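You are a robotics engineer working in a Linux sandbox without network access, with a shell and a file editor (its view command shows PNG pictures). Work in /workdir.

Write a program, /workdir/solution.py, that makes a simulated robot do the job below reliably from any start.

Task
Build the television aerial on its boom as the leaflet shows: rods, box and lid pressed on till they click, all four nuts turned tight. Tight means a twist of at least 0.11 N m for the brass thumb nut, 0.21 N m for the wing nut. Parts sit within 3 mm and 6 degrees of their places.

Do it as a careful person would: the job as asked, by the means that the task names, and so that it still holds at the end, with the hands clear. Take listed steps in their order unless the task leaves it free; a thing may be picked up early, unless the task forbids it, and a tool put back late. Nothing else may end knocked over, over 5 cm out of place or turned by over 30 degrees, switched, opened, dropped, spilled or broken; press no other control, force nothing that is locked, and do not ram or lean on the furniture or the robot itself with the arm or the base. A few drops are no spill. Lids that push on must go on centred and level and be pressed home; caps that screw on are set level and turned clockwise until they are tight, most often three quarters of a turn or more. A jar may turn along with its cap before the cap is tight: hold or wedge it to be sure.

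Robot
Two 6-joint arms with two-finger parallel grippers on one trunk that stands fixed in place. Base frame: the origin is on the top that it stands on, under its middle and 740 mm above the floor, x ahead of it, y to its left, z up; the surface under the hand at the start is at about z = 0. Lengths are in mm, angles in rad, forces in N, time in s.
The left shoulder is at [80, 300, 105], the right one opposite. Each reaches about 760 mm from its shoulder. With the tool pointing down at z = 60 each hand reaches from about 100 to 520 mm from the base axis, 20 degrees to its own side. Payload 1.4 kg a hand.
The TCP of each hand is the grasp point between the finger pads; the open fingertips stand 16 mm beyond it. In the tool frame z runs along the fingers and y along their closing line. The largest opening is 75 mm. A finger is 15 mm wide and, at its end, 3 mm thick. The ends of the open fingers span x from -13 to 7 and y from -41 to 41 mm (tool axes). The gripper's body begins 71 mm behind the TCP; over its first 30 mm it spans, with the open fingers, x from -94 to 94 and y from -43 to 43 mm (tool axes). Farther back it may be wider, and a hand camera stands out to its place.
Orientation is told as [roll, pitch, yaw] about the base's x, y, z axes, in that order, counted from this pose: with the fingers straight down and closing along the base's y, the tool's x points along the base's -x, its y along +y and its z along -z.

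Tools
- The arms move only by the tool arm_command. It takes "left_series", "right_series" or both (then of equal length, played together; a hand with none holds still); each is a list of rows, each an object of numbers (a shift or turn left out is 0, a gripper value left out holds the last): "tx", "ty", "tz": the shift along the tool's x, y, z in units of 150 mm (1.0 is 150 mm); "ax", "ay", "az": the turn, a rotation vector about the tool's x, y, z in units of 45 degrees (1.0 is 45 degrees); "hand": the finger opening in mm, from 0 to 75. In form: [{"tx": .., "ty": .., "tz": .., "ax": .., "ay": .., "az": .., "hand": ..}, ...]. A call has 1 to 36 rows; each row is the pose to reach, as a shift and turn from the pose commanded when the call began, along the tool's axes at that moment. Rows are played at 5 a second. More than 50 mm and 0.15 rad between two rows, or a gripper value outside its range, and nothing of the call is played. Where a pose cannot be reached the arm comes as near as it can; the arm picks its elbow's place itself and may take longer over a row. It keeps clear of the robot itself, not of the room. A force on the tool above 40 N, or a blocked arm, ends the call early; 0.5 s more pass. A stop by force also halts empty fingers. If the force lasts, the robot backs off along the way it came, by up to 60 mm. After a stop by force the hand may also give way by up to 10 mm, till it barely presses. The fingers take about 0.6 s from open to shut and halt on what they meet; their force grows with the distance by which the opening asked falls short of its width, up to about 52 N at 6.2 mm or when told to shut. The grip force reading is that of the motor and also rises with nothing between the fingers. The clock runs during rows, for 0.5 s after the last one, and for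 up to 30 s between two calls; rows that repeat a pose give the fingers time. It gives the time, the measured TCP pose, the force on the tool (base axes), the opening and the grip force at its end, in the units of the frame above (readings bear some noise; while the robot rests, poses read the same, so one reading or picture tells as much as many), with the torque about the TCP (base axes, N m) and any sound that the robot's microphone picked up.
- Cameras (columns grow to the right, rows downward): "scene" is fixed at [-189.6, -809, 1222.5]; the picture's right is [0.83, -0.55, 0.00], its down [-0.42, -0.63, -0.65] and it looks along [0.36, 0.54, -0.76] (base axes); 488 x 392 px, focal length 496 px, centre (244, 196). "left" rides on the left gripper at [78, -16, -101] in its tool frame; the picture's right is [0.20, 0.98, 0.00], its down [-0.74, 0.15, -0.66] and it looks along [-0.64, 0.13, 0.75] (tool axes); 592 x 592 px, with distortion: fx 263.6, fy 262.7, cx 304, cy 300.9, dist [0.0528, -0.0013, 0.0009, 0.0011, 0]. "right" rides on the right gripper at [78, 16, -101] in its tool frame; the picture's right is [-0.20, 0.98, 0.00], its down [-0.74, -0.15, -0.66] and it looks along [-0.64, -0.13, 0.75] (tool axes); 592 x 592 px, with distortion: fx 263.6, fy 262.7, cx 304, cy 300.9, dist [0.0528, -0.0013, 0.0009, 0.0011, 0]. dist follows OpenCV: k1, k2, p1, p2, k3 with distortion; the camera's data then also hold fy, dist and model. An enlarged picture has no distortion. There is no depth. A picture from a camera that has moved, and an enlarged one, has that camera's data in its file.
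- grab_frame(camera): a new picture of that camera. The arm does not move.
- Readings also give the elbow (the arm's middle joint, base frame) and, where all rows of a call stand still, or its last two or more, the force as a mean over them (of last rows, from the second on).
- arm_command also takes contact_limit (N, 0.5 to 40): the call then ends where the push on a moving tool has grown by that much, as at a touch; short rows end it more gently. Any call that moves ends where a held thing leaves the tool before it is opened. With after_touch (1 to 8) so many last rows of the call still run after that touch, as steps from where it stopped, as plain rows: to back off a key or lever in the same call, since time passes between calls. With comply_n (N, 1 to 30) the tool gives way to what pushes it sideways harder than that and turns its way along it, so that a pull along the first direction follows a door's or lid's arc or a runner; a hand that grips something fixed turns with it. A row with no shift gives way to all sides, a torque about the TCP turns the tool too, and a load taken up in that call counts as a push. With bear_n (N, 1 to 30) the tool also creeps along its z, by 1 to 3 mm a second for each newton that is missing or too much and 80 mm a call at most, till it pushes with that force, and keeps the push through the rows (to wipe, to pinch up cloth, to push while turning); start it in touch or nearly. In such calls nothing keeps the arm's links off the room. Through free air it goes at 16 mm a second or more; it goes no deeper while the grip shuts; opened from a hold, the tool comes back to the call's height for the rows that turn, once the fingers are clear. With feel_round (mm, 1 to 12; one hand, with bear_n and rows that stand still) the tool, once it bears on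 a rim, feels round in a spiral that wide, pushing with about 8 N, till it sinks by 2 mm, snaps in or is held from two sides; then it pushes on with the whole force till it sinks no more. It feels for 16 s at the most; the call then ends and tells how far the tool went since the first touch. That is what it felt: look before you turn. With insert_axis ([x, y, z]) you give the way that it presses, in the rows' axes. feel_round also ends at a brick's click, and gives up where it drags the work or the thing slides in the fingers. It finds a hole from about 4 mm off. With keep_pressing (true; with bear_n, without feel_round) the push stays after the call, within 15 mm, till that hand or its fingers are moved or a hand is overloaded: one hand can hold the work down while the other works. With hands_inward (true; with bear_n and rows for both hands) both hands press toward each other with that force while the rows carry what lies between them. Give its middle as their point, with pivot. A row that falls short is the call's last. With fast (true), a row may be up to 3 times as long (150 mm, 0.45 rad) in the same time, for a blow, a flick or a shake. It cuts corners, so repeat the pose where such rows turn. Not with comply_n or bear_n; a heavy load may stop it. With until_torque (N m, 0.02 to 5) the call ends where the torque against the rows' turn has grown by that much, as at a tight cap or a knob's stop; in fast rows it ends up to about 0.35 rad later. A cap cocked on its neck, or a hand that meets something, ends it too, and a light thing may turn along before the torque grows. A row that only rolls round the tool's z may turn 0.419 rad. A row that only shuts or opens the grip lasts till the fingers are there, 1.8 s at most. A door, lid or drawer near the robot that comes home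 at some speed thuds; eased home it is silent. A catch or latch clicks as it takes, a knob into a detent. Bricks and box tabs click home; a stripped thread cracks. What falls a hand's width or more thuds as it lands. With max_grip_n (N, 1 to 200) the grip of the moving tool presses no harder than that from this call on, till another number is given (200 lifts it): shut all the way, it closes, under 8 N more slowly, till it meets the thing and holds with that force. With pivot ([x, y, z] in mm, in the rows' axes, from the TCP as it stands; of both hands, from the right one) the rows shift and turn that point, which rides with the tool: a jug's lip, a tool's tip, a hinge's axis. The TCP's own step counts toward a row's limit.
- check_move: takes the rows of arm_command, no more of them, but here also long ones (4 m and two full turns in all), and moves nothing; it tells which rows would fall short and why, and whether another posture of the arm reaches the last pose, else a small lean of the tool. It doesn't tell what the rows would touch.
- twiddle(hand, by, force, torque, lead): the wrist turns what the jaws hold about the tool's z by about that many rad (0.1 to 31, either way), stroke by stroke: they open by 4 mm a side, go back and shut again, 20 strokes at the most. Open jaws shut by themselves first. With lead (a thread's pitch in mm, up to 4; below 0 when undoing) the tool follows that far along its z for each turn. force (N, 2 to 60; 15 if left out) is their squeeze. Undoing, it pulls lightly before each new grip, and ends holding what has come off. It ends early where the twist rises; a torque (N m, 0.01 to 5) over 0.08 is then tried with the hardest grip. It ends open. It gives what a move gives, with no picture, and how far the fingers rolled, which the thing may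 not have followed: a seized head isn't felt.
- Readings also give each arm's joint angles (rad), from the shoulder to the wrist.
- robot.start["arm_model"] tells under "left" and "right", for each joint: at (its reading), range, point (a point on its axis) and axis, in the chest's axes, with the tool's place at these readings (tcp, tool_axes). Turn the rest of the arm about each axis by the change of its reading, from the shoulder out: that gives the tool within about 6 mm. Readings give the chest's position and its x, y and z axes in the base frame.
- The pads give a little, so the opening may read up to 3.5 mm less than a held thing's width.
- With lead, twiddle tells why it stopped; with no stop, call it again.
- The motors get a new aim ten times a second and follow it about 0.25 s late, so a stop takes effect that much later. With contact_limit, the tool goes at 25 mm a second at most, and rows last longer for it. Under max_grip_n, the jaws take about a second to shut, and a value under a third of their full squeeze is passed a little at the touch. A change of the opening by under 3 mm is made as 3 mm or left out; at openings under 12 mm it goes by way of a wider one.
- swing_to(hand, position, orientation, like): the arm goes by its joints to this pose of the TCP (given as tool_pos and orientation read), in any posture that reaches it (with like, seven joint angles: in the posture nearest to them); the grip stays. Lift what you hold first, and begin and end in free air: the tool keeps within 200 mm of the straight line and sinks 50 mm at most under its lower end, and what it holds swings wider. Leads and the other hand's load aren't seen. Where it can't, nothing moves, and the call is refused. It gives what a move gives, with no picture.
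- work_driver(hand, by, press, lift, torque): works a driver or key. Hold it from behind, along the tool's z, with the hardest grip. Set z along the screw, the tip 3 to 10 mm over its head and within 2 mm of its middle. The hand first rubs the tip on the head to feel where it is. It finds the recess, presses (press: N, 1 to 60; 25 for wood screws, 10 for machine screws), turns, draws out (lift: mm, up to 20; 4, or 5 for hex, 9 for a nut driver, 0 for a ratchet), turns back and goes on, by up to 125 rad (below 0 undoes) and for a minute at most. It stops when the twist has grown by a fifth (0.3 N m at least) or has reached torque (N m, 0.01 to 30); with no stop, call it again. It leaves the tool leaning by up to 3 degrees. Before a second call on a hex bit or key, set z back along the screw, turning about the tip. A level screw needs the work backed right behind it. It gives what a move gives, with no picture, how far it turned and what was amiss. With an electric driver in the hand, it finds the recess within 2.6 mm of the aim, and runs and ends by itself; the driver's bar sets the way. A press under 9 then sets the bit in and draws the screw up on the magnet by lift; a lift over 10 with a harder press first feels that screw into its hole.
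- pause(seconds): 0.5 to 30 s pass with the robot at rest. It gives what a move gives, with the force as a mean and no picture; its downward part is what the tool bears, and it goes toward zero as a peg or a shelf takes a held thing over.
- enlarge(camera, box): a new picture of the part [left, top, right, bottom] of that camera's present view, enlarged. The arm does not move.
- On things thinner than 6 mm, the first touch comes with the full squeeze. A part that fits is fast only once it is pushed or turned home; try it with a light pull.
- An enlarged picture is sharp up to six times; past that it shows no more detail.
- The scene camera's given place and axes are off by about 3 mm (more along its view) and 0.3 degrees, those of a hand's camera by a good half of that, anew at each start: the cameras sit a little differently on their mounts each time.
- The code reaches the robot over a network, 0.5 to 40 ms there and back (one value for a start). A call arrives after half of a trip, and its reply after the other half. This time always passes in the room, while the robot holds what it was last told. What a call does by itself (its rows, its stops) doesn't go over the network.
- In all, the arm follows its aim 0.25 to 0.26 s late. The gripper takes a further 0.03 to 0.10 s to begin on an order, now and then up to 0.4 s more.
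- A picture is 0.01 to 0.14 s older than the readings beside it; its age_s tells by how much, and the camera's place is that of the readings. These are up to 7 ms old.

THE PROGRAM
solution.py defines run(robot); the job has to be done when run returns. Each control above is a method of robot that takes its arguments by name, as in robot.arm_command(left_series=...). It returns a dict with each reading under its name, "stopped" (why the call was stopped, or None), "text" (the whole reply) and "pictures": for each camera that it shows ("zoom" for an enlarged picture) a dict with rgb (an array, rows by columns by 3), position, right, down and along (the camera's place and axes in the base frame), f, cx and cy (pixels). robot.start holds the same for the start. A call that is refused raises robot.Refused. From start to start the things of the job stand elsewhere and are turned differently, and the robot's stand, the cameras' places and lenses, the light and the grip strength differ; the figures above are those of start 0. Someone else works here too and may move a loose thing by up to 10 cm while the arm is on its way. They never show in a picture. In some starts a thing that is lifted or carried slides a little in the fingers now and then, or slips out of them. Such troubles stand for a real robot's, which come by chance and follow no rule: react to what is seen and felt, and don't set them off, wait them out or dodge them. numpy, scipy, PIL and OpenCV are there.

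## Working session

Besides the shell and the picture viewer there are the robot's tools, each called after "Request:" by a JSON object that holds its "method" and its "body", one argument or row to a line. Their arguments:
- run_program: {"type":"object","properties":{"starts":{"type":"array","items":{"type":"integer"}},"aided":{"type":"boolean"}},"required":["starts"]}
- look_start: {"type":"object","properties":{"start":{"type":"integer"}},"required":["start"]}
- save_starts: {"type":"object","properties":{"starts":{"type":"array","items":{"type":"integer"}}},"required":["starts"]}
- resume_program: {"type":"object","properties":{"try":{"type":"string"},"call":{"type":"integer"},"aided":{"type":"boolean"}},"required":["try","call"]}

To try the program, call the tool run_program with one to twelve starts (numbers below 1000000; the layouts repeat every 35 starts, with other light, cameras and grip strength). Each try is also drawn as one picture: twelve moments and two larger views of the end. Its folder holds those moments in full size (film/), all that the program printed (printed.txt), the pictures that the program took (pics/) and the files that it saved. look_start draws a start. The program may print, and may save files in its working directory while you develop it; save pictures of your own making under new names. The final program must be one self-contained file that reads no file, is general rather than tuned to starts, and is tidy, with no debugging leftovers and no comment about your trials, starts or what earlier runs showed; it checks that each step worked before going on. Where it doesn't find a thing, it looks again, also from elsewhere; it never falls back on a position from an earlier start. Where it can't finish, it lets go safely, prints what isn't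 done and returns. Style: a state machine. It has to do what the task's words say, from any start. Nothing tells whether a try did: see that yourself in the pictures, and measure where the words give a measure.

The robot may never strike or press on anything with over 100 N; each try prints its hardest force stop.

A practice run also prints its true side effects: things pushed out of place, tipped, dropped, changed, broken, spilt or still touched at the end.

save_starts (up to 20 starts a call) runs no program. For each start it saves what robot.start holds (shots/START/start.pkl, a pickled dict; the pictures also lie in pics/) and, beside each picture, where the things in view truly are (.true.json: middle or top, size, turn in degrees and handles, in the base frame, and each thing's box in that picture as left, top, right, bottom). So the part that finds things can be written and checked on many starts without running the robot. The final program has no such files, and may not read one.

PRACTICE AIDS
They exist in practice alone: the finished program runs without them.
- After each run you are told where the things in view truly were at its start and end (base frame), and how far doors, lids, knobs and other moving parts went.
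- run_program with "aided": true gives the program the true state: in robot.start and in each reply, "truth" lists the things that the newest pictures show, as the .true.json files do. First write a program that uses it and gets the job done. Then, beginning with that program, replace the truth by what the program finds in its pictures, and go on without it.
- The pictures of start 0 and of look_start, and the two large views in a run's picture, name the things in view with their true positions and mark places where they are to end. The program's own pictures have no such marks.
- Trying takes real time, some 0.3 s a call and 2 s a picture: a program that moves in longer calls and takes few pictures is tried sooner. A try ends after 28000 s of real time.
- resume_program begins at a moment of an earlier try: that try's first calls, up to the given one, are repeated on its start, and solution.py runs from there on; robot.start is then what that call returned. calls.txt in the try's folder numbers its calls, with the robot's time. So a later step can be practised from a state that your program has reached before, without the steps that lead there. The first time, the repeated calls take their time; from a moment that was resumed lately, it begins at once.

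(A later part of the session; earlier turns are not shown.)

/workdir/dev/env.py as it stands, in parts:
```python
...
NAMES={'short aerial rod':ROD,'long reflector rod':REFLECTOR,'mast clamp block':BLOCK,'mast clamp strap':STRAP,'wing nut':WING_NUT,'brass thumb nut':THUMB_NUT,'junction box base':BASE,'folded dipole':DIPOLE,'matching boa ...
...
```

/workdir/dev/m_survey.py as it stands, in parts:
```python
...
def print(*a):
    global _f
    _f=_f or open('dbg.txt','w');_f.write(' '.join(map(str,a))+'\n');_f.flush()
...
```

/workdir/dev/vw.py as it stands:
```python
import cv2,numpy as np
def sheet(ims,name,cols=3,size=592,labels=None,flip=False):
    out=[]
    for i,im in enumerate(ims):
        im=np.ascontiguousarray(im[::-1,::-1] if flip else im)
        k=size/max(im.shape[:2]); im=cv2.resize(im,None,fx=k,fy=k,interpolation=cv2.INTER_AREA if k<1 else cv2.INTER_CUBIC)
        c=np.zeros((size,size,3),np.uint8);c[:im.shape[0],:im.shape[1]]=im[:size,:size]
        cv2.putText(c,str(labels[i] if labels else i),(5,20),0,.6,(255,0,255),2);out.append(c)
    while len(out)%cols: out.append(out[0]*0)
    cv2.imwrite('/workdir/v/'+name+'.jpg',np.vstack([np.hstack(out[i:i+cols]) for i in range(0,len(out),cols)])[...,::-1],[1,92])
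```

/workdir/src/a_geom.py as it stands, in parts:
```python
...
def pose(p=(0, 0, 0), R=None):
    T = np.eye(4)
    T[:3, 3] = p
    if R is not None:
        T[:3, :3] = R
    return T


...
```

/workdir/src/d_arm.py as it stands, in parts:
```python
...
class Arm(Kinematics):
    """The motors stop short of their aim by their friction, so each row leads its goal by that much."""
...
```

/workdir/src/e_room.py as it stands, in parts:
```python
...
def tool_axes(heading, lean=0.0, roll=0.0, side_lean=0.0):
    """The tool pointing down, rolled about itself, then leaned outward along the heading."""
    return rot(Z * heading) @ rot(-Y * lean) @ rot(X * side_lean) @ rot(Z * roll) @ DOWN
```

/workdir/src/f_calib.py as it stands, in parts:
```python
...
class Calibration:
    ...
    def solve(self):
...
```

```bash
cd /workdir; cat src/h_cell.py dev/m_survey.py dev/env.py dev/build.py dev/t26.py; ls runs | tail -12; ls dev
```

```text
# ---------------------------------------------------------------------------
# The work place: both arms, what is known of the room, and where to look from
# ---------------------------------------------------------------------------

SIGHT_LINE = unit([-0.2, 0.0, 1.0])          # tool axes: the middle of what the hand leaves free of its picture


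class Cell:
    """One arm works at a time, while the other is parked."""

    def __init__(self, robot):
        self.robot = robot
        self.arms = [Arm(robot, "left"), Arm(robot, "right")]
        self.boom = self.leaflet = self.active = None
        self.parts = []
        self._maps = {}

    def obstacles(self, arm, without=None):
        things = [(part.kind.shape, part.pose) for part in self.parts if part is not without and not part.held]
        key = (arm.side, self.boom.tobytes(), b"".join(T.tobytes() for _, T in things))
        if key not in self._maps:
            if len(self._maps) > 5:
                del self._maps[next(iter(self._maps))]
            solids = [points for shape, T in things for points in solids_of(shape, T)]
            self._maps[key] = Obstacles(arm, solids + furniture(self.boom, self.leaflet))
        return self._maps[key]

    def park_both(self):
        """From the start, before anything is known: up first, then out to the side."""
        for arm in self.arms:
            arm.anchor()
            arm.follow(joint_path(arm, [arm.q, np.r_[arm.q[0], PARKED[1:]], PARKED], 36), free=True)

    def park(self):
        if self.active:
            self.travel(self.active, PARKED)
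            self.active = None

    def travel(self, arm, goal, load=None):
        """Take an arm through free air to a posture."""
        if self.active is not arm:
            self.park()
            self.active = arm
        if not arm.aim_known:
            arm.anchor()
        for _ in range(3):
            stopped = arm.follow(self.obstacles(arm).way_to(goal, arm.opening, load), free=True)
            if stopped:
                raise Trouble(f"the {arm.side} arm was stopped on its way: {stopped}")
            if arm.aim_known:
                return
            arm.anchor()

    def viewpoints(self, arm, target, distance, rolls=(-1.6, -0.8, 0, 0.8, 1.6), leans=np.arange(-0.4, 1.0, 0.13),
                   side_leans=(-0.6, -0.3, 0, 0.3, 0.6)):
        """Postures from which the camera sees the target, each with the slant of its line of sight."""
        heading = math.atan2(*(target - arm.base)[1::-1])
        R = np.array([tool_axes(heading, *angles) for angles in itertools.product(leans, rolls, side_leans)])
        rays = R @ SIGHT_LINE
        T = np.tile(np.eye(4), (len(R), 1, 1))
        T[:, :3, :3], T[:, :3, 3] = R, target - distance * rays - R @ arm.mount[:3, 3]
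        q, margin = arm.solve(T)
        q, T, rays = q[margin > 0.05], T[margin > 0.05], rays[margin > 0.05]
        around = self.obstacles(arm)
        open_line = around.tight.above(target - np.arange(90, distance, 15)[:, None, None] * rays).min(0) > 0
        good = open_line & (around.far_clearance(q, T, 75) > 20)
        return q[good], np.arccos(-rays[good, 2])

    def face(self, target, distances, arms=None, unlike=()):
        """Bring a camera to look at the target, from another side than the given camera places."""
        best = None
        for arm, distance in itertools.product(arms or self.arms, distances):
            q, slant = self.viewpoints(arm, target, distance)
            if len(q):
                cost = slant + 0.08 * np.abs(q - arm.q).sum(1) + 0.15 * (arm is not self.active) + distance / 500
                rays = arm.pose_at(q)[:, :3, :3] @ SIGHT_LINE
                for place in unlike:
                    cost += np.maximum(0, 0.6 - np.linalg.norm(rays - unit(target - place), axis=1)) * 3
                if best is None or cost.min() < best[0]:
                    best = cost.min(), arm, q[np.argmin(cost)]
        if best is None:
            raise Trouble("no camera can be brought to look there")
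        self.travel(*best[1:])
        return best[1]

    def calibrate(self):
        """Look at the boom from postures that differ as much as they can, until the errors are known."""
        calibration = Calibration(self.arms, self.boom)
        for y in (240, -240, 160):
            arm = self.face(carry(self.boom, (0, y, 25)), (320, 370))
            if calibration.slide_along(arm, arm.look()):
                break
        for arm in self.arms:
            choices = np.vstack([self.viewpoints(arm, carry(self.boom, (0, y, 25)), distance, (-1.7, -0.8, 0, 0.8, 1.7),
                                                 np.arange(-0.3, 0.7, 0.15), (-0.4, 0, 0.4))[0]
                                 for y in (-230, -80, 80, 230) for distance in (190, 250)])
            choices = choices[np.linspace(0, len(choices) - 1, 150).astype(int)]
            found, mounted = 0, False
            for _ in range(20):
                gains = []
                for q in choices:
                    A, noise = calibration.slopes(arm, q)
                    seen = np.linalg.inv(trust(0.3, (0.05, 0.4, 0.05)))
                    gains.append(np.linalg.slogdet(np.eye(6) + A @ calibration.covariance @ A.T @ np.linalg.inv(noise + seen))[1])
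                goal, choices = choices[np.argmax(gains)], np.delete(choices, np.argmax(gains), 0)
                try:
                    self.travel(arm, goal)
                except Trouble:
                    continue
                mounted = mounted or mount_camera(arm)
                found += calibration.sight(arm, arm.look())
                self.boom = calibration.boom
                if found >= 8:
                    break
            else:
                raise Trouble(f"the {arm.side} camera does not find the boom")
        return calibration

    def tiles(self):
        """Middles of the squares in which the table is searched."""
        (near, far), (right, left) = WORK_AREA
        tiles = []
        for k, y in enumerate(np.linspace(left - 100, right + 100, 6)):
            for x in np.linspace(near + 110, far - 110, 4)[::(-1) ** k]:
                middle = carry(self.boom, (x, y, 0))
                behind, beside, _ = carry(inv(self.leaflet), middle)
                if behind < 0 or abs(beside) > 160:
                    tiles.append(middle)
        return tiles

    def blockers(self, arm, without=None):
        """What may hide a thing from this arm's camera."""
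        things = [(part.kind.shape, part.pose) for part in self.parts if part is not without and part.kind is not UNKNOWN
                  and (part.held or part.mounted)]
        return [(gripper(round(arm.opening)), arm.pose), (BOOM, self.boom), (STEP, self.boom)] + things

    def hidden_pixels(self, arm, view):
        """The pixels that show the robot or the leaflet."""
        lumps = [np.r_[circle((0, 0, 0), Z, 52), circle((-20, 0, 110), Z, 52)],
                 np.r_[circle((-20, 0, 110), Z, 35), circle((-150, 0, 400), Z, 45)]]
        for each in self.arms:
            x, y, _ = each.base
            places = np.r_[[each.base], each.chain(each.q)[1][1:4]]
            lumps += [slab((x - 42, x + 42), (y - 105, y + 105), 3)]
            lumps += [np.vstack([circle(a + (b - a) * t, axis, 48, 8) for axis in (X, Y, Z)])
                      for a, b in zip(places, places[1:]) for t in np.linspace(0, 1, 7)]
        lumps = [points for points in lumps if carry(inv(view.pose), points)[:, 2].min() > 20]
        lumps += solids_of(gripper(round(arm.opening)), arm.pose)
        lumps += solids_of(LEAFLET, self.leaflet) + [carry(self.leaflet, slab((0, 190), (-215, 215), 0))]
        return cv2.dilate(view.cover(lumps), disc(view.f[0] / 55))

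    def floor(self, place):
        """The height of what a part lies on at this place: the table or the dipole's step."""
        return 6.0 if STEP.distance(carry(inv(self.boom), [(*place[:2], 3)]))[0] < 2 else 0.0

    def notice(self, arm, view):
        """Bring what is known of the loose parts up to date with a view."""
        hidden = self.hidden_pixels(arm, view)
        room = cv2.distanceTransform(np.pad(1 - hidden, 1), cv2.DIST_L2, 3)[1:-1, 1:-1]
        blockers = self.blockers(arm)

        def detail_at(point, clear_mm):
            C = carry(inv(view.pose), point)
            u, v = np.clip(np.rint(view.pixels(C)), 0, view.size - 1).astype(int)
            detail = view.f[0] / max(C[2], 1)
            return detail if C[2] > 40 and detail > 0.85 and room[v, u] > clear_mm * detail else 0.0

        for part in [part for part in self.parts if not part.held and not part.mounted]:
            detail = detail_at(part.core, 14)
            if detail and part.kind is UNKNOWN:
                self.parts.remove(part)
            elif detail > 0.5 * part.detail:
                found = fit_lying(part.kind, part.pose, view, blockers, self.floor(part.core), 3.5)
                if found.score < 0.55 and found.seen > 50 or part.score < 0.6 and detail > part.detail:
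                    self.parts.remove(part)
                elif found.seen > 50 and detail > 0.8 * part.detail:
                    part.pose, part.detail = found.pose, detail
        fixed = solids_of(BOOM, self.boom) + [s for p in self.parts if p.held or p.mounted for s in solids_of(p.kind.shape, p.pose)]
        (near, far), (right, left) = WORK_AREA
        fixed, wooden = (cv2.dilate(view.cover(solids), disc(view.f[0] / 100)) for solids in (fixed, solids_of(STEP, self.boom)))
        for spot in find_spots(view, hidden | fixed, wooden):
            x, y, _ = carry(inv(self.boom), spot.place)
            known = view.cover([s for part in self.parts for s in solids_of(part.kind.shape, part.pose)])
            detail = detail_at(spot.place, 12)
            if (not detail or not (near - 40 < x < far - 20 and right < y < left) or spot.thickness > 70
                    or cv2.dilate(known, disc(4 * detail))[spot.middle[1], spot.middle[0]]):
                continue
            kinds = [kind for kind in KINDS if kind.colour == spot.colour]
            best = (recognise(view, spot, kinds, blockers, self.floor(spot.place)) or [Part(UNKNOWN, np.eye(4))])[0]
            if best.score > 0.5:
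                self.admit(best, detail)
            elif not self.floor(spot.place) and spot.thickness > 11:
                self.admit(Part(UNKNOWN, shift(*spot.place[:2], 0)), detail)

    def admit(self, part, detail):
        """Add a part that has been found, in place of older entries that cannot be true as well."""
        part.detail = detail
        loose = [other for other in self.parts if not other.held and not other.mounted]
        if part.kind is not UNKNOWN:
            for other in loose:
                if part.kind.shape.distance(carry(inv(part.pose), other.core)[None])[0] < 5:
                    self.parts.remove(other)
        self.parts.append(part)


# NOZ
import pickle,time
_f=None
def print(*a):
    global _f
    _f=_f or open('dbg.txt','w');_f.write(' '.join(map(str,a))+'\n');_f.flush()
np.set_printoptions(precision=2,suppress=True,linewidth=200)
def run(robot):
    t0=time.time();log=dict(views=[],cal=[],truth={})
    cell=Cell(robot);cell.park_both()
    def grab(r):
        for t in r.get('truth',[]) or []: log['truth'][(t['name'],tuple(t['centre']))]=t
    grab(robot.start)
    note=Arm.call
    def note2(self,*a,**k): r=note(self,*a,**k);grab(r);return r
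    Arm.call=note2
    try:
        cell.boom,sc=find_boom(robot);print('boom',cell.boom[:3,3],sc,time.time()-t0)
        sv=scene_view(robot);log['scene']=sv.rgb
        cell.leaflet,sc=scan_table(LEAFLET,sv,(520,650),(-550,550),6);print('leaf',cell.leaflet[:3,3],sc)
        sight=Calibration.sight
        def sight2(self,arm,view):
            p=arm.pose.copy();ok=sight(self,arm,view);log['cal'].append((arm.side,arm.q,view.rgb,ok))
            print(arm.side,ok,arm.q.round(2),gap(p,arm.pose).round(2),self.boom[:2,3].round(1),'%.0fs'%(time.time()-t0));return ok
        Calibration.sight=sight2
        cal=cell.calibrate();print('final boom',cal.boom[:2,3],[t['centre'] for t in log['truth'].values() if t['name']=='aerial boom'])
        for arm,q,seen,cov in cal.sightings:
            T=arm.pose_at(q);print('res',(gap(T,cal.boom@inv(seen))/[1,1,1,DEG,DEG,DEG]).round(2))
        for arm in cell.arms: print(arm.side,(arm.errors/np.r_[[DEG]*6,1,1,1,[DEG]*4]).round(2),'fr',(arm.friction*1e3).round(1),'droop',(arm.droop*1e3).round(1),gap(CAMERA[arm.side],arm.mount).round(3))
        log.update(boom=cell.boom,leaflet=cell.leaflet,errors={a.side:a.errors for a in cell.arms},mount={a.side:a.mount for a in cell.arms})
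        for m in cell.tiles():
            try: arm=cell.face(m,(300,360,430))
            except Trouble as e: print('tile',m,e);continue
            v=arm.look(m+slab((-125,125),(-135,135),0),1.0)
            log['views'].append((arm.side,arm.q,arm.pose,m,{k:x for k,x in vars(v).items() if k!='colour'}))
            print('tile',m.round(),arm.side,arm.q.round(2),v.f.round(),'%.0fs'%(time.time()-t0))
        cell.park()
    finally: pickle.dump(log,open('log.pkl','wb'))
import sys,pickle,glob,time,json,os
sys.path.insert(0,'/workdir/dev')
for _f in sorted(glob.glob('/workdir/src/[a-y]_*.py')): exec(compile(open(_f).read(),_f,'exec'))
from vw import sheet
np.set_printoptions(precision=2,suppress=True,linewidth=160)
def draw(view,items,blockers=(),k=1,count=500,crop=None):
    im=cv2.resize(view.rgb,None,fx=k,fy=k,interpolation=cv2.INTER_CUBIC) if k!=1 else view.rgb.copy()
    cols=[(0,255,0),(255,0,255),(0,255,255),(255,0,0),(0,0,255)]
    for j,(shape,T) in enumerate(items):
        line=outline(shape,T,view,blockers,count)
        if len(line.points)==0: continue
        for u in (trace(line,T,view)[0]+.5)*k-.5: cv2.circle(im,(int(u[0]*16),int(u[1]*16)),14,cols[j%5],-1,cv2.LINE_AA,4)
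    return im
def rectify(view,T,xs,ys,z,res):
    x,y=np.meshgrid(np.arange(*xs,res),np.arange(*ys,res))
    uv=view.project(carry(T,np.stack([x,y,x*0+z],-1)))
    return cv2.remap(view.rgb,uv.astype(np.float32),None,cv2.INTER_CUBIC)
def unpack(d):
    v=View.__new__(View);v.__dict__.update(d)
    w=View(dict(rgb=d['rgb'],f=1,cx=0,cy=0,right=X,down=Y,along=Z,position=Z));v.colour=w.colour;return v
def lastrun(k=-1): return sorted(glob.glob('/workdir/runs/*'))[k]
def survey(r):
    l=pickle.load(open(f'/workdir/runs/{r}/log.pkl','rb'));l['v']=[unpack(v[4]) for v in l['views']];return l
SURVEYS=['014_start1','015_start5','016_start0','016_start3','016_start8','016_start14']
NAMES={'short aerial rod':ROD,'long reflector rod':REFLECTOR,'mast clamp block':BLOCK,'mast clamp strap':STRAP,'wing nut':WING_NUT,'brass thumb nut':THUMB_NUT,'junction box base':BASE,'folded dipole':DIPOLE,'matching board':BOARD,'junction box lid':LID}
def drawfit(view,shape,T,blockers=(),size=390,count=250,pad=8):
    line=outline(shape,T,view,blockers,count);uv,n,sc=trace(line,T,view);w=np.hypot(.3*sc,.7);off,cl=edge_offsets(view,uv,n,w)
    lo,hi=uv.min(0)-pad,uv.max(0)+pad;c=(lo+hi)/2;k=size/(hi-lo).max()
    M=np.array([[k,0,size/2-k*c[0]],[0,k,size/2-k*c[1]]]);im=cv2.warpAffine(view.rgb,M,(size,size),flags=cv2.INTER_CUBIC)
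    for u,g in zip(uv*k+M[:,2],cl*(np.abs(off)<1.2*w)): cv2.circle(im,(int(u[0]*16),int(u[1]*16)),18,(0,255,0) if g>.5 else (255,0,0),-1,cv2.LINE_AA,4)
    return im
def gather(kind,S=None,runs=None,border=90,thr=.45):
    obs=[];S=S or kind.shape
    for r in runs or SURVEYS:
        l=survey(r)
        for t in l['truth'].values():
            if NAMES.get(t['name']) is not kind: continue
            c=np.array(t['centre'])+[l['boom'][0,3]-330,0,0]
            for (side,q,P,m,_),v in zip(l['views'],l['v']):
                if not v.inside(v.project(c[None]),border).all() or gripper(75).hides(carry(inv(P),c[None]),carry(inv(P),v.pose[:3,3]),15)[0]: continue
                rest=kind.rests[1] if t['tilt']>45 else kind.rests[0];best=None
                for y in (0,90,180,-90):
                    T=shift(c[0],c[1],0)@turn(Z,(t['yaw']+y)*DEG)@rest
                    for T0 in slide(S,[T],v,12):
                        T0=kind.dropped(T0,v,0)
                        f=fit(S,T0,[v],trust((8,8,1.2),(.5,.5,10)),(),np.geomspace(2.5,.3,6),count=200)
                        if best is None or f.score>best.score: best=f;E=T0
                if best and best.score>thr: obs.append(dict(views=[v],T=best.pose,E=E,prior=trust((8,8,1.2),(.5,.5,10)),score=best.score))
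    return obs
import glob,sys
main=sys.argv[1] if len(sys.argv)>1 else None
parts=[open(f).read() for f in sorted(glob.glob('/workdir/src/[a-z]_*.py')) if not(main and '/z_' in f and 'NOZ' in open(main).read())]
if main: parts.append(open(main).read())
open('/workdir/solution.py','w').write(''.join(parts).rstrip()+'\n')
from env import *
class R: pass
rec=recognise;LOG=[]
def recognise(view,spot,*a):
    t=time.time();r=rec(view,spot,*a)
    LOG.append((view,spot,r))
    if not r or r[0].score<.6:
        sp=spot.pixels;lo=np.maximum(sp.min(0)-25,0);hi=sp.max(0)+25;m=np.zeros(view.size[::-1],np.uint8);m[sp[:,1],sp[:,0]]=1;im=draw(view,[(r[0].kind.shape,r[0].pose)] if r else [],count=120);cv2.drawContours(im,cv2.findContours(m,0,1)[0],-1,(0,0,255));bad.append(im[lo[1]:hi[1],lo[0]:hi[0]]);lab.append(r[0].kind.name[:5]+' %.2f'%r[0].score if r else '-')
    if V: print('   spot',spot.place[:2].round(),spot.colour,round(spot.thickness),[(p.kind.name[:7],round(float(p.score),2)) for p in r[:5]],'%.1fs'%(time.time()-t))
    return r
import env;env.recognise=recognise
V='-v' in sys.argv
ims=[];bad=[];lab=[]
for r in [a for a in sys.argv[1:] if a!='-v'] or SURVEYS:
    l=survey(r);rb=R();rb.start=pickle.load(open(f"/workdir/shots/{r.split('start')[1]}/start.pkl",'rb'))
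    cell=Cell(rb);cell.boom,cell.leaflet=l['boom'],l['leaflet'];t0=time.time();LOG.clear()
    for (side,q,T,m,_),v in zip(l['views'],l['v']):
        for a in cell.arms:
            a.errors=l['errors'][a.side];a.q=q if a.side==side else PARKED;a.pose=a.pose_at(a.q)
            if a.side==side: arm=a
        cell.notice(arm,v)
    print(r,'%.0fs'%(time.time()-t0),{k.name:sum(p.kind is k for p in cell.parts) for k in KINDS+(UNKNOWN,) if sum(p.kind is k for p in cell.parts)!=k.count},'min score',sorted((round(float(p.score),2),p.kind.name) for p in cell.parts if p.kind is not UNKNOWN)[:3])
    tr=[t for t in l['truth'].values() if t['name'] in NAMES]
    for p in cell.parts:
        t=min(tr,key=lambda t:norm(np.array(t['centre'])-p.core)+200*(NAMES[t['name']] is not p.kind))
        if (norm(np.array(t['centre'])-p.core)>35 and sum(NAMES[t['name']] is p.kind for t in tr)>=p.kind.count) or abs(math.degrees(math.acos(np.clip(p.pose[2,2],-1,1)))-t['tilt'])>5:
            print('  ?',p.kind.name,p.core.round(),round(float(p.score),2),'tilt',round(math.degrees(math.acos(np.clip(p.pose[2,2],-1,1)))),t['name'],t['centre'],t['tilt'])
            v,sp,_=min(LOG[::-1],key=lambda e:norm(e[1].place-p.core));u,w=np.clip(sp.pixels.mean(0).astype(int),100,490)
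            ims.append(drawfit(v,p.kind.shape,p.pose,size=260,pad=30))
print(len(bad));sheet(bad[:48],'a',8,230,lab)
013_start1
014_start1
015_start0
015_start2
015_start3
015_start5
016_start0
016_start14
016_start16
016_start2
016_start3
016_start8
base.py
build.py
env.py
kin.py
m_survey.py
mosaic.py
pfit.py
shapes0.py
stats.py
t1.py
t10.py
t11.py
t12.py
t13.py
t14.py
t15.py
t16.py
t17.py
t18.py
t19.py
t2.py
t20.py
t21.py
t22.py
t23.py
t24.py
t25.py
t26.py
t27.py
t28.py
t29.py
t3.py
t4.py
t5.py
t6.py
t7.py
t8.py
t9.py
vw.py
```

View /workdir/start0/pics/000_scene.png

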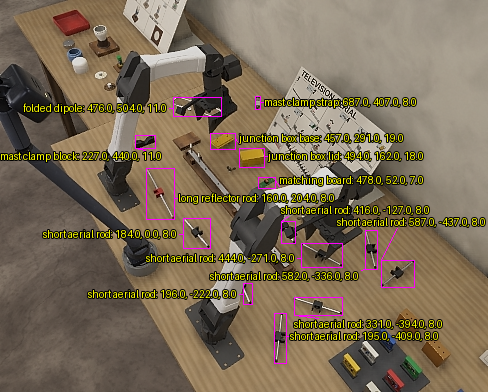

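```bash
cd /workdir; ls -la v | head -40; ls runs; ls runs/016_start0; cat runs/016_start0/dbg.txt; python - <<'E'
import json
t=json.load(open('/workdir/shots/0/pics/000_scene.true.json')) if False else None
import glob
f=glob.glob('/workdir/shots/0/**/*.true.json',recursive=True);print(f)
d=json.load(open(f[0]));print(type(d))
for x in (d if isinstance(d,list) else d.get('things',d)): print(x)
E
```

```text
total 24900
drwxr-xr-x 2 agent agent    4096 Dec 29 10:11 .
drwxr-xr-x 9 agent agent    4096 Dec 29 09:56 ..
-rw-r--r-- 1 agent agent  466338 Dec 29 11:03 a.jpg
-rw-r--r-- 1 agent agent 3965765 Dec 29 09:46 a.png
-rw-r--r-- 1 agent agent  109096 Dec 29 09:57 b.jpg
-rw-r--r-- 1 agent agent  365180 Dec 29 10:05 boomfit.pkl
-rw-r--r-- 1 agent agent  168395 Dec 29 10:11 boomfit2.pkl
-rw-r--r-- 1 agent agent     805 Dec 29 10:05 boompar.pkl
-rw-r--r-- 1 agent agent     805 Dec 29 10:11 boompar2.pkl
-rw-r--r-- 1 agent agent 2506813 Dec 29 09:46 leaf.png
-rw-r--r-- 1 agent agent 4225368 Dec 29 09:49 p0.png
-rw-r--r-- 1 agent agent 4181061 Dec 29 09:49 p1.png
-rw-r--r-- 1 agent agent 4270104 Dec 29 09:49 p2.png
-rw-r--r-- 1 agent agent 3225062 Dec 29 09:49 p3.png
-rw-r--r-- 1 agent agent 1972954 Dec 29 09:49 p4.png
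002_start1
003_start0
004_start0
005_start0
006_start0
007_start0
008_start0
009_start1
010_start1
011_start1
012_start1
013_start1
014_start1
015_start0
015_start2
015_start3
015_start5
016_start0
016_start14
016_start16
016_start2
016_start3
016_start8
calls.txt
dbg.txt
film
film.png
log.pkl
pics
printed.txt
solution.py
boom [325.5  32.    0. ] 0.9950639 5.899839878082275
leaf [575.11  20.86   0.  ] 0.939925192296505
left False [ 0.77  0.43  1.58  1.45  1.84 -1.16] [0. 0. 0. 0. 0. 0.] [325.5   3.8] 18s
left True [ 1.34  0.84  0.88  1.42  2.   -1.28] [ -2.53 -14.25   7.58  -0.07  -0.05   0.01] [340.3  18.2] 21s
left True [-0.65 -0.09  2.39  0.81  0.86  0.7 ] [-1.72 -2.1   1.12 -0.01 -0.01 -0.  ] [340.2  20.1] 26s
left True [ 0.51 -0.61  2.2   0.96  1.72 -0.59] [ 1.61 -1.12  0.54 -0.   -0.    0.  ] [339.5  19.2] 31s
left True [ 1.29  0.57  1.34  0.63  1.68 -1.54] [ 0.76 -0.42 -0.83  0.   -0.    0.  ] [339.9  19.8] 34s
left True [ 1.07 -0.05  2.28  0.82  2.27 -0.78] [-0.04  0.44  0.68  0.   -0.    0.  ] [339.7  19.7] 36s
left True [-0.81 -0.17  2.24  1.17  0.85  0.49] [ 0.19  0.34 -0.03 -0.    0.    0.  ] [339.8  19.5] 43s
left True [ 0.72  0.91  0.59  1.43  1.11 -0.25] [-0.86  0.69  0.03  0.    0.   -0.  ] [339.9  19.5] 46s
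left True [ 1.09 -0.49  2.26  0.8   1.8  -1.36] [ 0.05 -0.2  -0.04  0.    0.   -0.  ] [339.9  19.5] 48s
right True [0.58 0.81 0.95 1.39 1.14 1.28] [ 5.86  4.63  1.76  0.02 -0.08  0.03] [342.   19.7] 56s
right True [-0.66 -0.13  2.22  1.09  0.86  0.59] [ 0.86  2.5   0.51  0.02  0.01 -0.  ] [339.6  19.4] 58s
right True [ 1.39  0.5   1.61  0.63  2.18 -1.26] [ 0.84 -0.25  1.6   0.   -0.01 -0.  ] [339.7  19.3] 63s
right True [ 0.85 -0.67  2.34  0.93  1.87 -1.25] [ 0.34  0.76  0.32  0.   -0.    0.  ] [339.7  19.1] 66s
right True [-0.52 -0.05  2.36  0.75  0.86  0.77] [ 0.06  0.1  -0.12  0.    0.   -0.  ] [339.6  19.1] 70s
right True [1.17 0.84 0.73 0.95 2.02 0.87] [-0.67  0.28  0.15  0.    0.    0.  ] [339.6  19.2] 74s
right True [ 1.1  -0.02  1.97  1.18  2.17 -0.82] [ 0.13  0.    0.37 -0.   -0.    0.  ] [339.6  19.2] 76s
right True [ 1.07  0.93  0.55  1.2   1.16 -1.73] [ 0.22 -0.31  0.27  0.   -0.   -0.  ] [339.7  19.1] 79s
final boom [339.66  19.1 ] []
res [-1.18 -0.01  0.06 -0.2  -0.31 -0.14]
res [-0.57 -0.72 -0.02  0.01 -0.49 -0.03]
res [ 1.75 -0.56 -0.12 -0.14  0.23 -0.11]
res [-0.26 -0.83 -2.52 -0.28 -0.29 -0.08]
res [0.91 0.81 1.42 0.12 0.23 0.35]
res [-0.25  0.65 -0.01  0.09 -0.08  0.21]
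res [-1.32  1.14 -0.05  0.27  0.28  0.03]
res [ 0.86 -0.78 -0.42 -0.1   0.17 -0.12]
res [-1.54 -0.53 -0.22 -0.15 -1.08  0.04]
res [ 0.68 -0.66 -0.54  0.46  0.17  0.02]
res [-0.4  -0.31 -0.58 -0.08 -0.65  0.03]
res [ 0.66  0.7   0.19  0.28  0.11 -0.03]
res [-0.11  0.04 -0.69  0.49  0.06 -0.07]
res [-2.33  1.05 -0.09  0.06 -0.04  0.39]
res [0.38 0.07 0.56 0.01 0.05 0.03]
res [ 0.43 -0.99  0.1  -0.1  -0.98 -0.18]
left [ 0.81 -0.55  0.38 -3.34  1.55  1.35 -2.36 -1.21  1.98  0.08 -0.01  0.2  -0.  ] fr [ 7.5 14.5 17.9 11.2 13.   6.9] droop [ 0.7 -3.2  4.  -2.2 -0.6  2. ] [-0.44  0.32 -1.51  0.    0.   -0.  ]
right [ 0.45 -0.61  0.11 -2.28  1.14 -1.34 -0.1   0.03 -0.48  0.07 -0.02  0.3   0.02] fr [ 5.1 15.4 13.5  6.8 10.9 11.4] droop [ 0.3 -1.9  2.1 -3.2  0.2  0.3] [-3.5  -1.02  0.68 -0.    0.    0.  ]
tile [185. 519.   0.] left [-1.46 -0.45  1.99  1.44  1.45  1.2 ] [427. 427.] 85s
tile [345. 519.   0.] left [-1.22  0.15  1.6   1.4   1.16  0.99] [418. 418.] 87s
tile [505. 519.   0.] left [-0.9   0.43  1.29  1.24  1.11  1.14] [419. 419.] 88s
tile [665. 519.   0.] left [-0.49  0.63  0.97  1.08  1.48  1.46] [434. 434.] 90s
tile [665. 338.   0.] left [-0.21  0.77  0.61  1.42  1.49  1.45] [426. 426.] 91s
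tile [505. 338.   0.] left [-0.54  0.44  1.24  1.43  1.17  1.12] [446. 446.] 93s
tile [345. 338.   0.] left [-0.86 -0.06  1.81  1.45  1.16  0.82] [444. 444.] 95s
tile [185. 338.   0.] right [1.01 0.66 1.12 0.88 1.05 1.3 ] [433. 433.] 101s
tile [185. 157.   0.] right [0.89 0.56 1.04 1.49 1.18 1.19] [419. 419.] 103s
tile [345. 157.   0.] right [0.62 0.59 1.03 1.31 1.14 1.24] [421. 421.] 104s
tile [505. 157.   0.] right [0.45 0.86 0.67 1.26 1.1  1.3 ] [461. 461.] 106s
tile [505. -24.   0.] right [0.15 0.52 1.15 1.27 1.13 1.21] [487. 487.] 107s
tile [345. -24.   0.] right [0.26 0.25 1.46 1.4  1.17 1.1 ] [438. 438.] 108s
tile [185. -24.   0.] right [ 0.47 -0.03  1.77  1.44  1.16  0.92] [421. 421.] 110s
tile [ 184. -205.    0.] left [1.16 0.56 0.9  1.48 1.5  1.43] [426. 426.] 115s
tile [ 344. -205.    0.] left [0.9  0.58 0.96 1.28 1.49 1.44] [429. 429.] 117s
tile [ 504. -205.    0.] left [0.7  0.8  0.67 1.2  1.48 1.46] [477. 477.] 119s
tile [ 664. -205.    0.] left [0.76 0.9  0.79 0.75 1.9  1.64] [541. 541.] 120s
tile [ 664. -386.    0.] right [-0.27  0.82  0.53  1.46  1.5   1.51] [438. 438.] 126s
tile [ 504. -386.    0.] right [-0.62  0.46  1.21  1.43  1.17  1.18] [434. 434.] 127s
tile [ 344. -386.    0.] right [-0.98 -0.05  1.79  1.44  1.16  0.91] [427. 427.] 128s
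tile [ 184. -386.    0.] left [1.05 0.93 0.66 1.07 1.06 1.28] [440. 440.] 134s
['/workdir/shots/0/pics/000_scene.true.json', '/workdir/shots/0/pics/000_right.true.json', '/workdir/shots/0/pics/000_left.true.json']
<class 'dict'>
{'name': 'folded dipole', 'centre': [476.0, 504.0, 11.0], 'size': [49.0, 208.0, 28.0], 'yaw': -149.0, 'tilt': 14, 'foot_top_z': [-9.0, 31.0], 'box': [173, 97, 221, 116]}
{'name': 'matching board', 'centre': [478.0, 52.0, 7.0], 'size': [22.0, 58.0, 13.0], 'yaw': -87.0, 'tilt': 0, 'foot_top_z': [0.0, 13.0], 'box': [258, 177, 275, 188]}
{'name': 'mast clamp block', 'centre': [227.0, 440.0, 11.0], 'size': [72.0, 20.0, 22.0], 'yaw': 176.0, 'tilt': 0, 'foot_top_z': [0.0, 22.0], 'box': [135, 135, 155, 148]}
{'name': 'mast clamp strap', 'centre': [687.0, 407.0, 8.0], 'size': [72.0, 20.0, 16.0], 'yaw': 54.0, 'tilt': 0, 'foot_top_z': [0.0, 16.0], 'box': [255, 96, 260, 109]}
{'name': 'short aerial rod', 'centre': [195.0, -409.0, 8.0], 'size': [16.0, 128.0, 27.0], 'yaw': 138.0, 'tilt': 90, 'foot_top_z': [0.0, 16.0], 'box': [274, 313, 286, 363]}
{'name': 'short aerial rod', 'centre': [196.0, -222.0, 8.0], 'size': [16.0, 128.0, 27.0], 'yaw': -12.0, 'tilt': 90, 'foot_top_z': [0.0, 16.0], 'box': [243, 283, 252, 304]}
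{'name': 'short aerial rod', 'centre': [444.0, -271.0, 8.0], 'size': [16.0, 128.0, 27.0], 'yaw': 22.0, 'tilt': 90, 'foot_top_z': [0.0, 16.0], 'box': [301, 243, 342, 267]}
{'name': 'short aerial rod', 'centre': [582.0, -336.0, 8.0], 'size': [16.0, 128.0, 27.0], 'yaw': 149.0, 'tilt': 90, 'foot_top_z': [0.0, 16.0], 'box': [365, 230, 377, 269]}
{'name': 'short aerial rod', 'centre': [331.0, -394.0, 8.0], 'size': [16.0, 128.0, 27.0], 'yaw': 36.0, 'tilt': 90, 'foot_top_z': [0.0, 16.0], 'box': [294, 297, 342, 315]}
{'name': 'short aerial rod', 'centre': [587.0, -437.0, 8.0], 'size': [16.0, 128.0, 27.0], 'yaw': -104.0, 'tilt': 90, 'foot_top_z': [0.0, 16.0], 'box': [381, 260, 414, 287]}
{'name': 'short aerial rod', 'centre': [184.0, 0.0, 8.0], 'size': [16.0, 128.0, 27.0], 'yaw': -176.0, 'tilt': 90, 'foot_top_z': [0.0, 16.0], 'box': [183, 218, 210, 248]}
{'name': 'short aerial rod', 'centre': [416.0, -127.0, 8.0], 'size': [16.0, 128.0, 27.0], 'yaw': -11.0, 'tilt': 90, 'foot_top_z': [0.0, 16.0], 'box': [281, 221, 295, 243]}
{'name': 'long reflector rod', 'centre': [160.0, 204.0, 8.0], 'size': [16.0, 230.0, 27.0], 'yaw': -6.0, 'tilt': 90, 'foot_top_z': [0.0, 16.0], 'box': [146, 168, 174, 219]}
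{'name': 'junction box base', 'centre': [457.0, 291.0, 19.0], 'size': [43.0, 77.0, 38.0], 'yaw': -83.0, 'tilt': 0, 'foot_top_z': [0.0, 38.0], 'box': [210, 133, 235, 149]}
{'name': 'brass thumb nut', 'centre': [484.0, -77.0, 9.0], 'size': [14.0, 14.0, 17.0], 'yaw': 167.0, 'tilt': 0, 'foot_top_z': [0.0, 17.0]}
{'name': 'junction box lid', 'centre': [494.0, 162.0, 18.0], 'size': [43.0, 77.0, 35.0], 'yaw': 69.0, 'tilt': 0, 'foot_top_z': [0.0, 35.0], 'box': [239, 148, 264, 167]}
```

View /workdir/v/leaf.png

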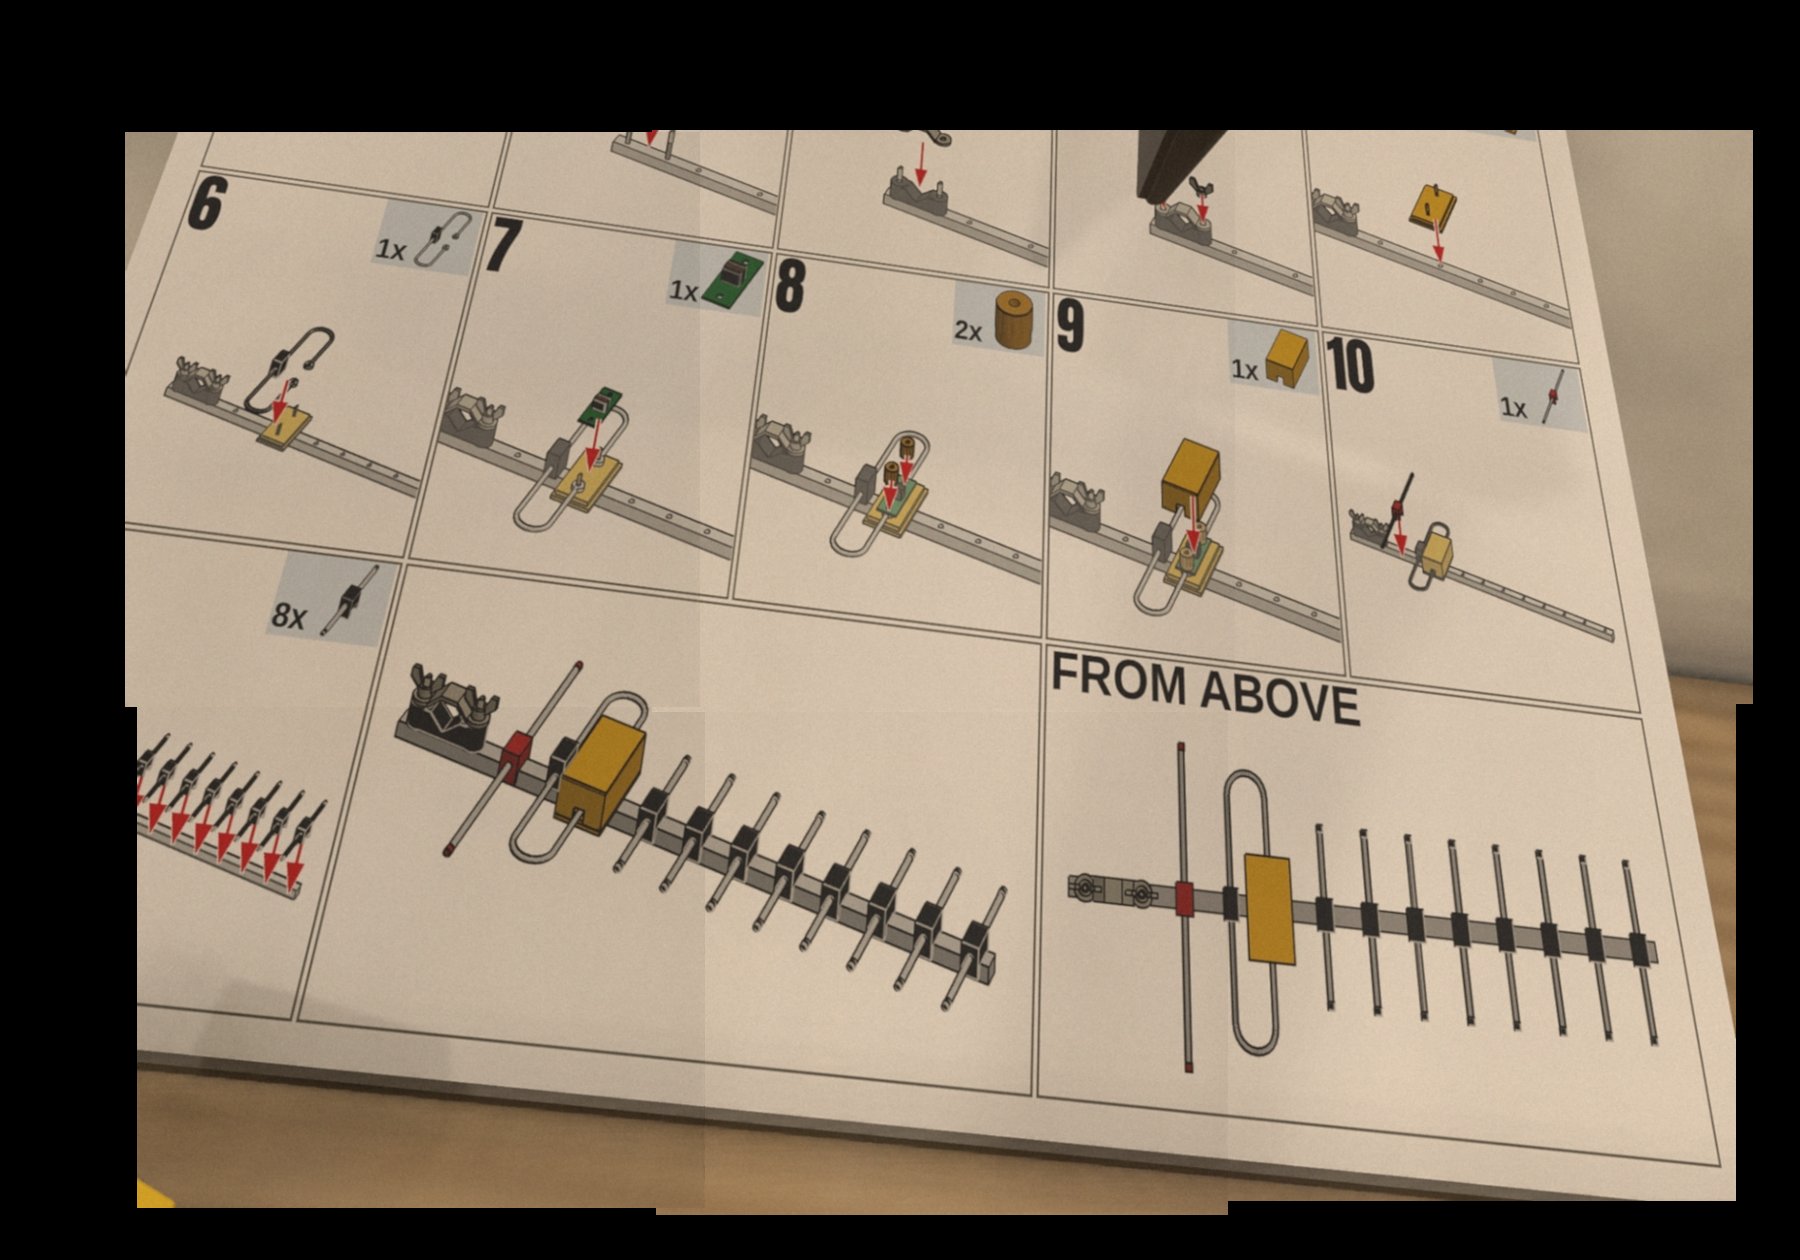

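```bash
cd /workdir; export OMP_NUM_THREADS=1 OPENBLAS_NUM_THREADS=1; cat > dev/t30.py <<'E'
from env import *
class R: pass
rb=R();rb.start=pickle.load(open("/workdir/shots/0/start.pkl",'rb'))
arm=Arm(rb,'left')
rs=np.arange(100,800,2.)
for z in (20,60,85,100,125):
  print('z',z)
  for roll in (0,.8,1.57):
    out=[]
    for lean in (-.7,-.3,0,.05,.1,.2,.3,.5,.7,.85,1.0):
        T=np.array([pose(arm.base+[r,0,z],tool_axes(0,lean,roll)) for r in rs]);m=arm.solve(T)[1]>0.01
        out.append('%.2f:%d-%d'%(lean,rs[m].min(),rs[m].max()) if m.any() else '-')
    print('  roll',roll,*out)
for k in KINDS: print(k.name,[(round(math.degrees(math.acos(np.clip(T[2,2],-1,1)))),T[2,:3].round(2).tolist()) for T in k.rests])
for s in range(20):
    th={}
    for f in glob.glob(f'/workdir/shots/{s}/pics/*.true.json'):
        d=json.load(open(f))
        for t in (d if isinstance(d,list) else d['things']): th[t['name'],tuple(t['centre'])]=t
    far=[(t['name'][-9:],round(min(math.hypot(t['centre'][0]-60,t['centre'][1]-y) for y in(300,-300)))) for t in th.values() if t['name'] in NAMES]
    print(s,len(far),[t['centre'][:2] for t in th.values() if t['name']=='aerial boom'],[f for f in far if f[1]>520])
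E
python dev/t30.py
```

```text
z 20
  roll 0 -0.70:100-228 -0.30:100-368 0.00:100-464 0.05:100-476 0.10:100-488 0.20:100-512 0.30:122-536 0.50:168-588 0.70:208-638 0.85:230-672 1.00:246-704
  roll 0.8 -0.70:100-228 -0.30:100-376 0.00:100-476 0.05:100-488 0.10:100-500 0.20:104-524 0.30:128-550 0.50:172-600 0.70:210-650 0.85:232-682 1.00:100-712
  roll 1.57 -0.70:100-226 -0.30:100-398 0.00:100-506 0.05:100-518 0.10:104-530 0.20:128-556 0.30:150-580 0.50:190-630 0.70:222-676 0.85:100-706 1.00:100-732
z 60
  roll 0 -0.70:100-172 -0.30:100-330 0.00:100-442 0.05:100-458 0.10:100-472 0.20:100-496 0.30:124-522 0.50:172-574 0.70:214-626 0.85:242-662 1.00:262-696
  roll 0.8 -0.70:100-164 -0.30:100-338 0.00:100-454 0.05:100-470 0.10:100-486 0.20:108-510 0.30:132-536 0.50:178-586 0.70:220-638 0.85:244-674 1.00:262-706
  roll 1.57 -0.70:100-122 -0.30:100-354 0.00:100-484 0.05:100-502 0.10:108-516 0.20:132-542 0.30:156-568 0.50:200-618 0.70:236-666 0.85:254-698 1.00:116-726
z 85
  roll 0 -0.70:100-100 -0.30:100-296 0.00:100-424 0.05:100-440 0.10:100-458 0.20:100-486 0.30:122-510 0.50:172-564 0.70:216-616 0.85:246-654 1.00:270-690
  roll 0.8 - -0.30:100-302 0.00:100-436 0.05:100-454 0.10:100-470 0.20:106-498 0.30:130-524 0.50:178-576 0.70:222-628 0.85:250-666 1.00:270-700
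  roll 1.57 - -0.30:100-314 0.00:100-466 0.05:100-484 0.10:108-502 0.20:132-530 0.30:156-556 0.50:200-608 0.70:240-658 0.85:262-692 1.00:276-722
z 100
  roll 0 - -0.30:100-268 0.00:100-410 0.05:100-428 0.10:100-446 0.20:100-478 0.30:120-504 0.50:170-556 0.70:216-610 0.85:246-648 1.00:272-684
  roll 0.8 - -0.30:100-272 0.00:100-422 0.05:100-442 0.10:100-460 0.20:104-492 0.30:128-516 0.50:178-570 0.70:222-622 0.85:252-660 1.00:274-694
  roll 1.57 - -0.30:110-276 0.00:100-452 0.05:100-472 0.10:104-492 0.20:130-524 0.30:154-550 0.50:200-602 0.70:242-654 0.85:264-688 1.00:280-718
z 125
  roll 0 - - 0.00:100-380 0.05:100-402 0.10:100-424 0.20:100-460 0.30:114-490 0.50:166-542 0.70:214-598 0.85:246-638 1.00:274-676
  roll 0.8 - - 0.00:100-392 0.05:100-416 0.10:100-438 0.20:100-474 0.30:124-504 0.50:174-558 0.70:220-612 0.85:252-650 1.00:276-686
  roll 1.57 - - 0.00:102-422 0.05:100-448 0.10:100-470 0.20:124-508 0.30:150-536 0.50:198-590 0.70:242-644 0.85:268-680 1.00:286-710
clamp block [(0, [0.0, 0.0, 1.0]), (90, [1.0, 0.0, 0.0]), (180, [0.0, 0.0, -1.0])]
strap [(0, [0.0, 0.0, 1.0]), (95, [-1.0, 0.0, -0.09]), (180, [0.0, 0.0, -1.0])]
wing nut [(0, [0.0, 0.0, 1.0]), (109, [0.0, 0.94, -0.33]), (180, [0.0, 0.0, -1.0])]
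box base [(0, [0.0, 0.0, 1.0]), (62, [0.0, 0.88, 0.48]), (122, [-0.84, 0.0, -0.54]), (132, [0.0, 0.74, -0.67])]
dipole [(13, [0.0, 0.23, 0.97]), (90, [0.0, -1.0, 0.0]), (158, [0.0, 0.37, -0.93]), (0, [0.0, 0.0, 1.0])]
board [(0, [0.0, 0.0, 1.0]), (113, [0.0, -0.92, -0.39]), (180, [0.0, 0.0, -1.0])]
thumb nut [(0, [0.0, 0.0, 1.0]), (90, [0.99, 0.16, 0.0]), (180, [0.0, 0.0, -1.0])]
lid [(0, [0.0, 0.0, 1.0]), (90, [1.0, 0.0, 0.0]), (90, [0.0, 1.0, 0.0]), (180, [0.0, 0.0, -1.0])]
reflector [(0, [0.0, 0.0, 1.0]), (90, [0.0, 1.0, 0.0]), (180, [0.0, 0.0, -1.0])]
rod [(0, [0.0, 0.0, 1.0]), (90, [0.0, 1.0, 0.0]), (180, [0.0, 0.0, -1.0])]
0 16 [] [('amp strap', 636), ('erial rod', 523), ('erial rod', 545)]
1 15 [[330.0, -80.0]] [('amp block', 638), ('erial rod', 583), ('wing nut', 537)]
2 15 [] [('ing board', 584), ('erial rod', 649), (' box base', 537)]
3 16 [] [('ed dipole', 609), ('amp block', 664), ('erial rod', 554), ('erial rod', 525)]
4 16 [] [('amp block', 584), ('erial rod', 593), ('ector rod', 552)]
5 13 [] [('ed dipole', 528), ('erial rod', 580), ('erial rod', 599), (' box base', 527)]
6 16 [] [('erial rod', 529)]
7 16 [] [('ing board', 601), ('amp block', 683), ('erial rod', 562), ('erial rod', 532)]
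8 16 [] []
9 16 [] [('amp block', 685), ('amp strap', 614), ('erial rod', 614)]
10 16 [] []
11 16 [] [('amp strap', 652), ('erial rod', 554), ('erial rod', 606), ('erial rod', 592)]
12 16 [] [('ing board', 527), ('amp block', 569), ('erial rod', 538), ('thumb nut', 526)]
13 16 [] [('erial rod', 581), (' box base', 581)]
14 16 [] [('amp block', 650), ('erial rod', 524)]
15 16 [] [(' box base', 601)]
16 16 [] [('ing board', 542), ('erial rod', 663), (' box base', 587)]
17 16 [] [('amp block', 583), ('erial rod', 522), ('erial rod', 563)]
18 16 [] [('erial rod', 580)]
19 16 [] [('amp strap', 610), ('erial rod', 555), ('thumb nut', 521)]
```

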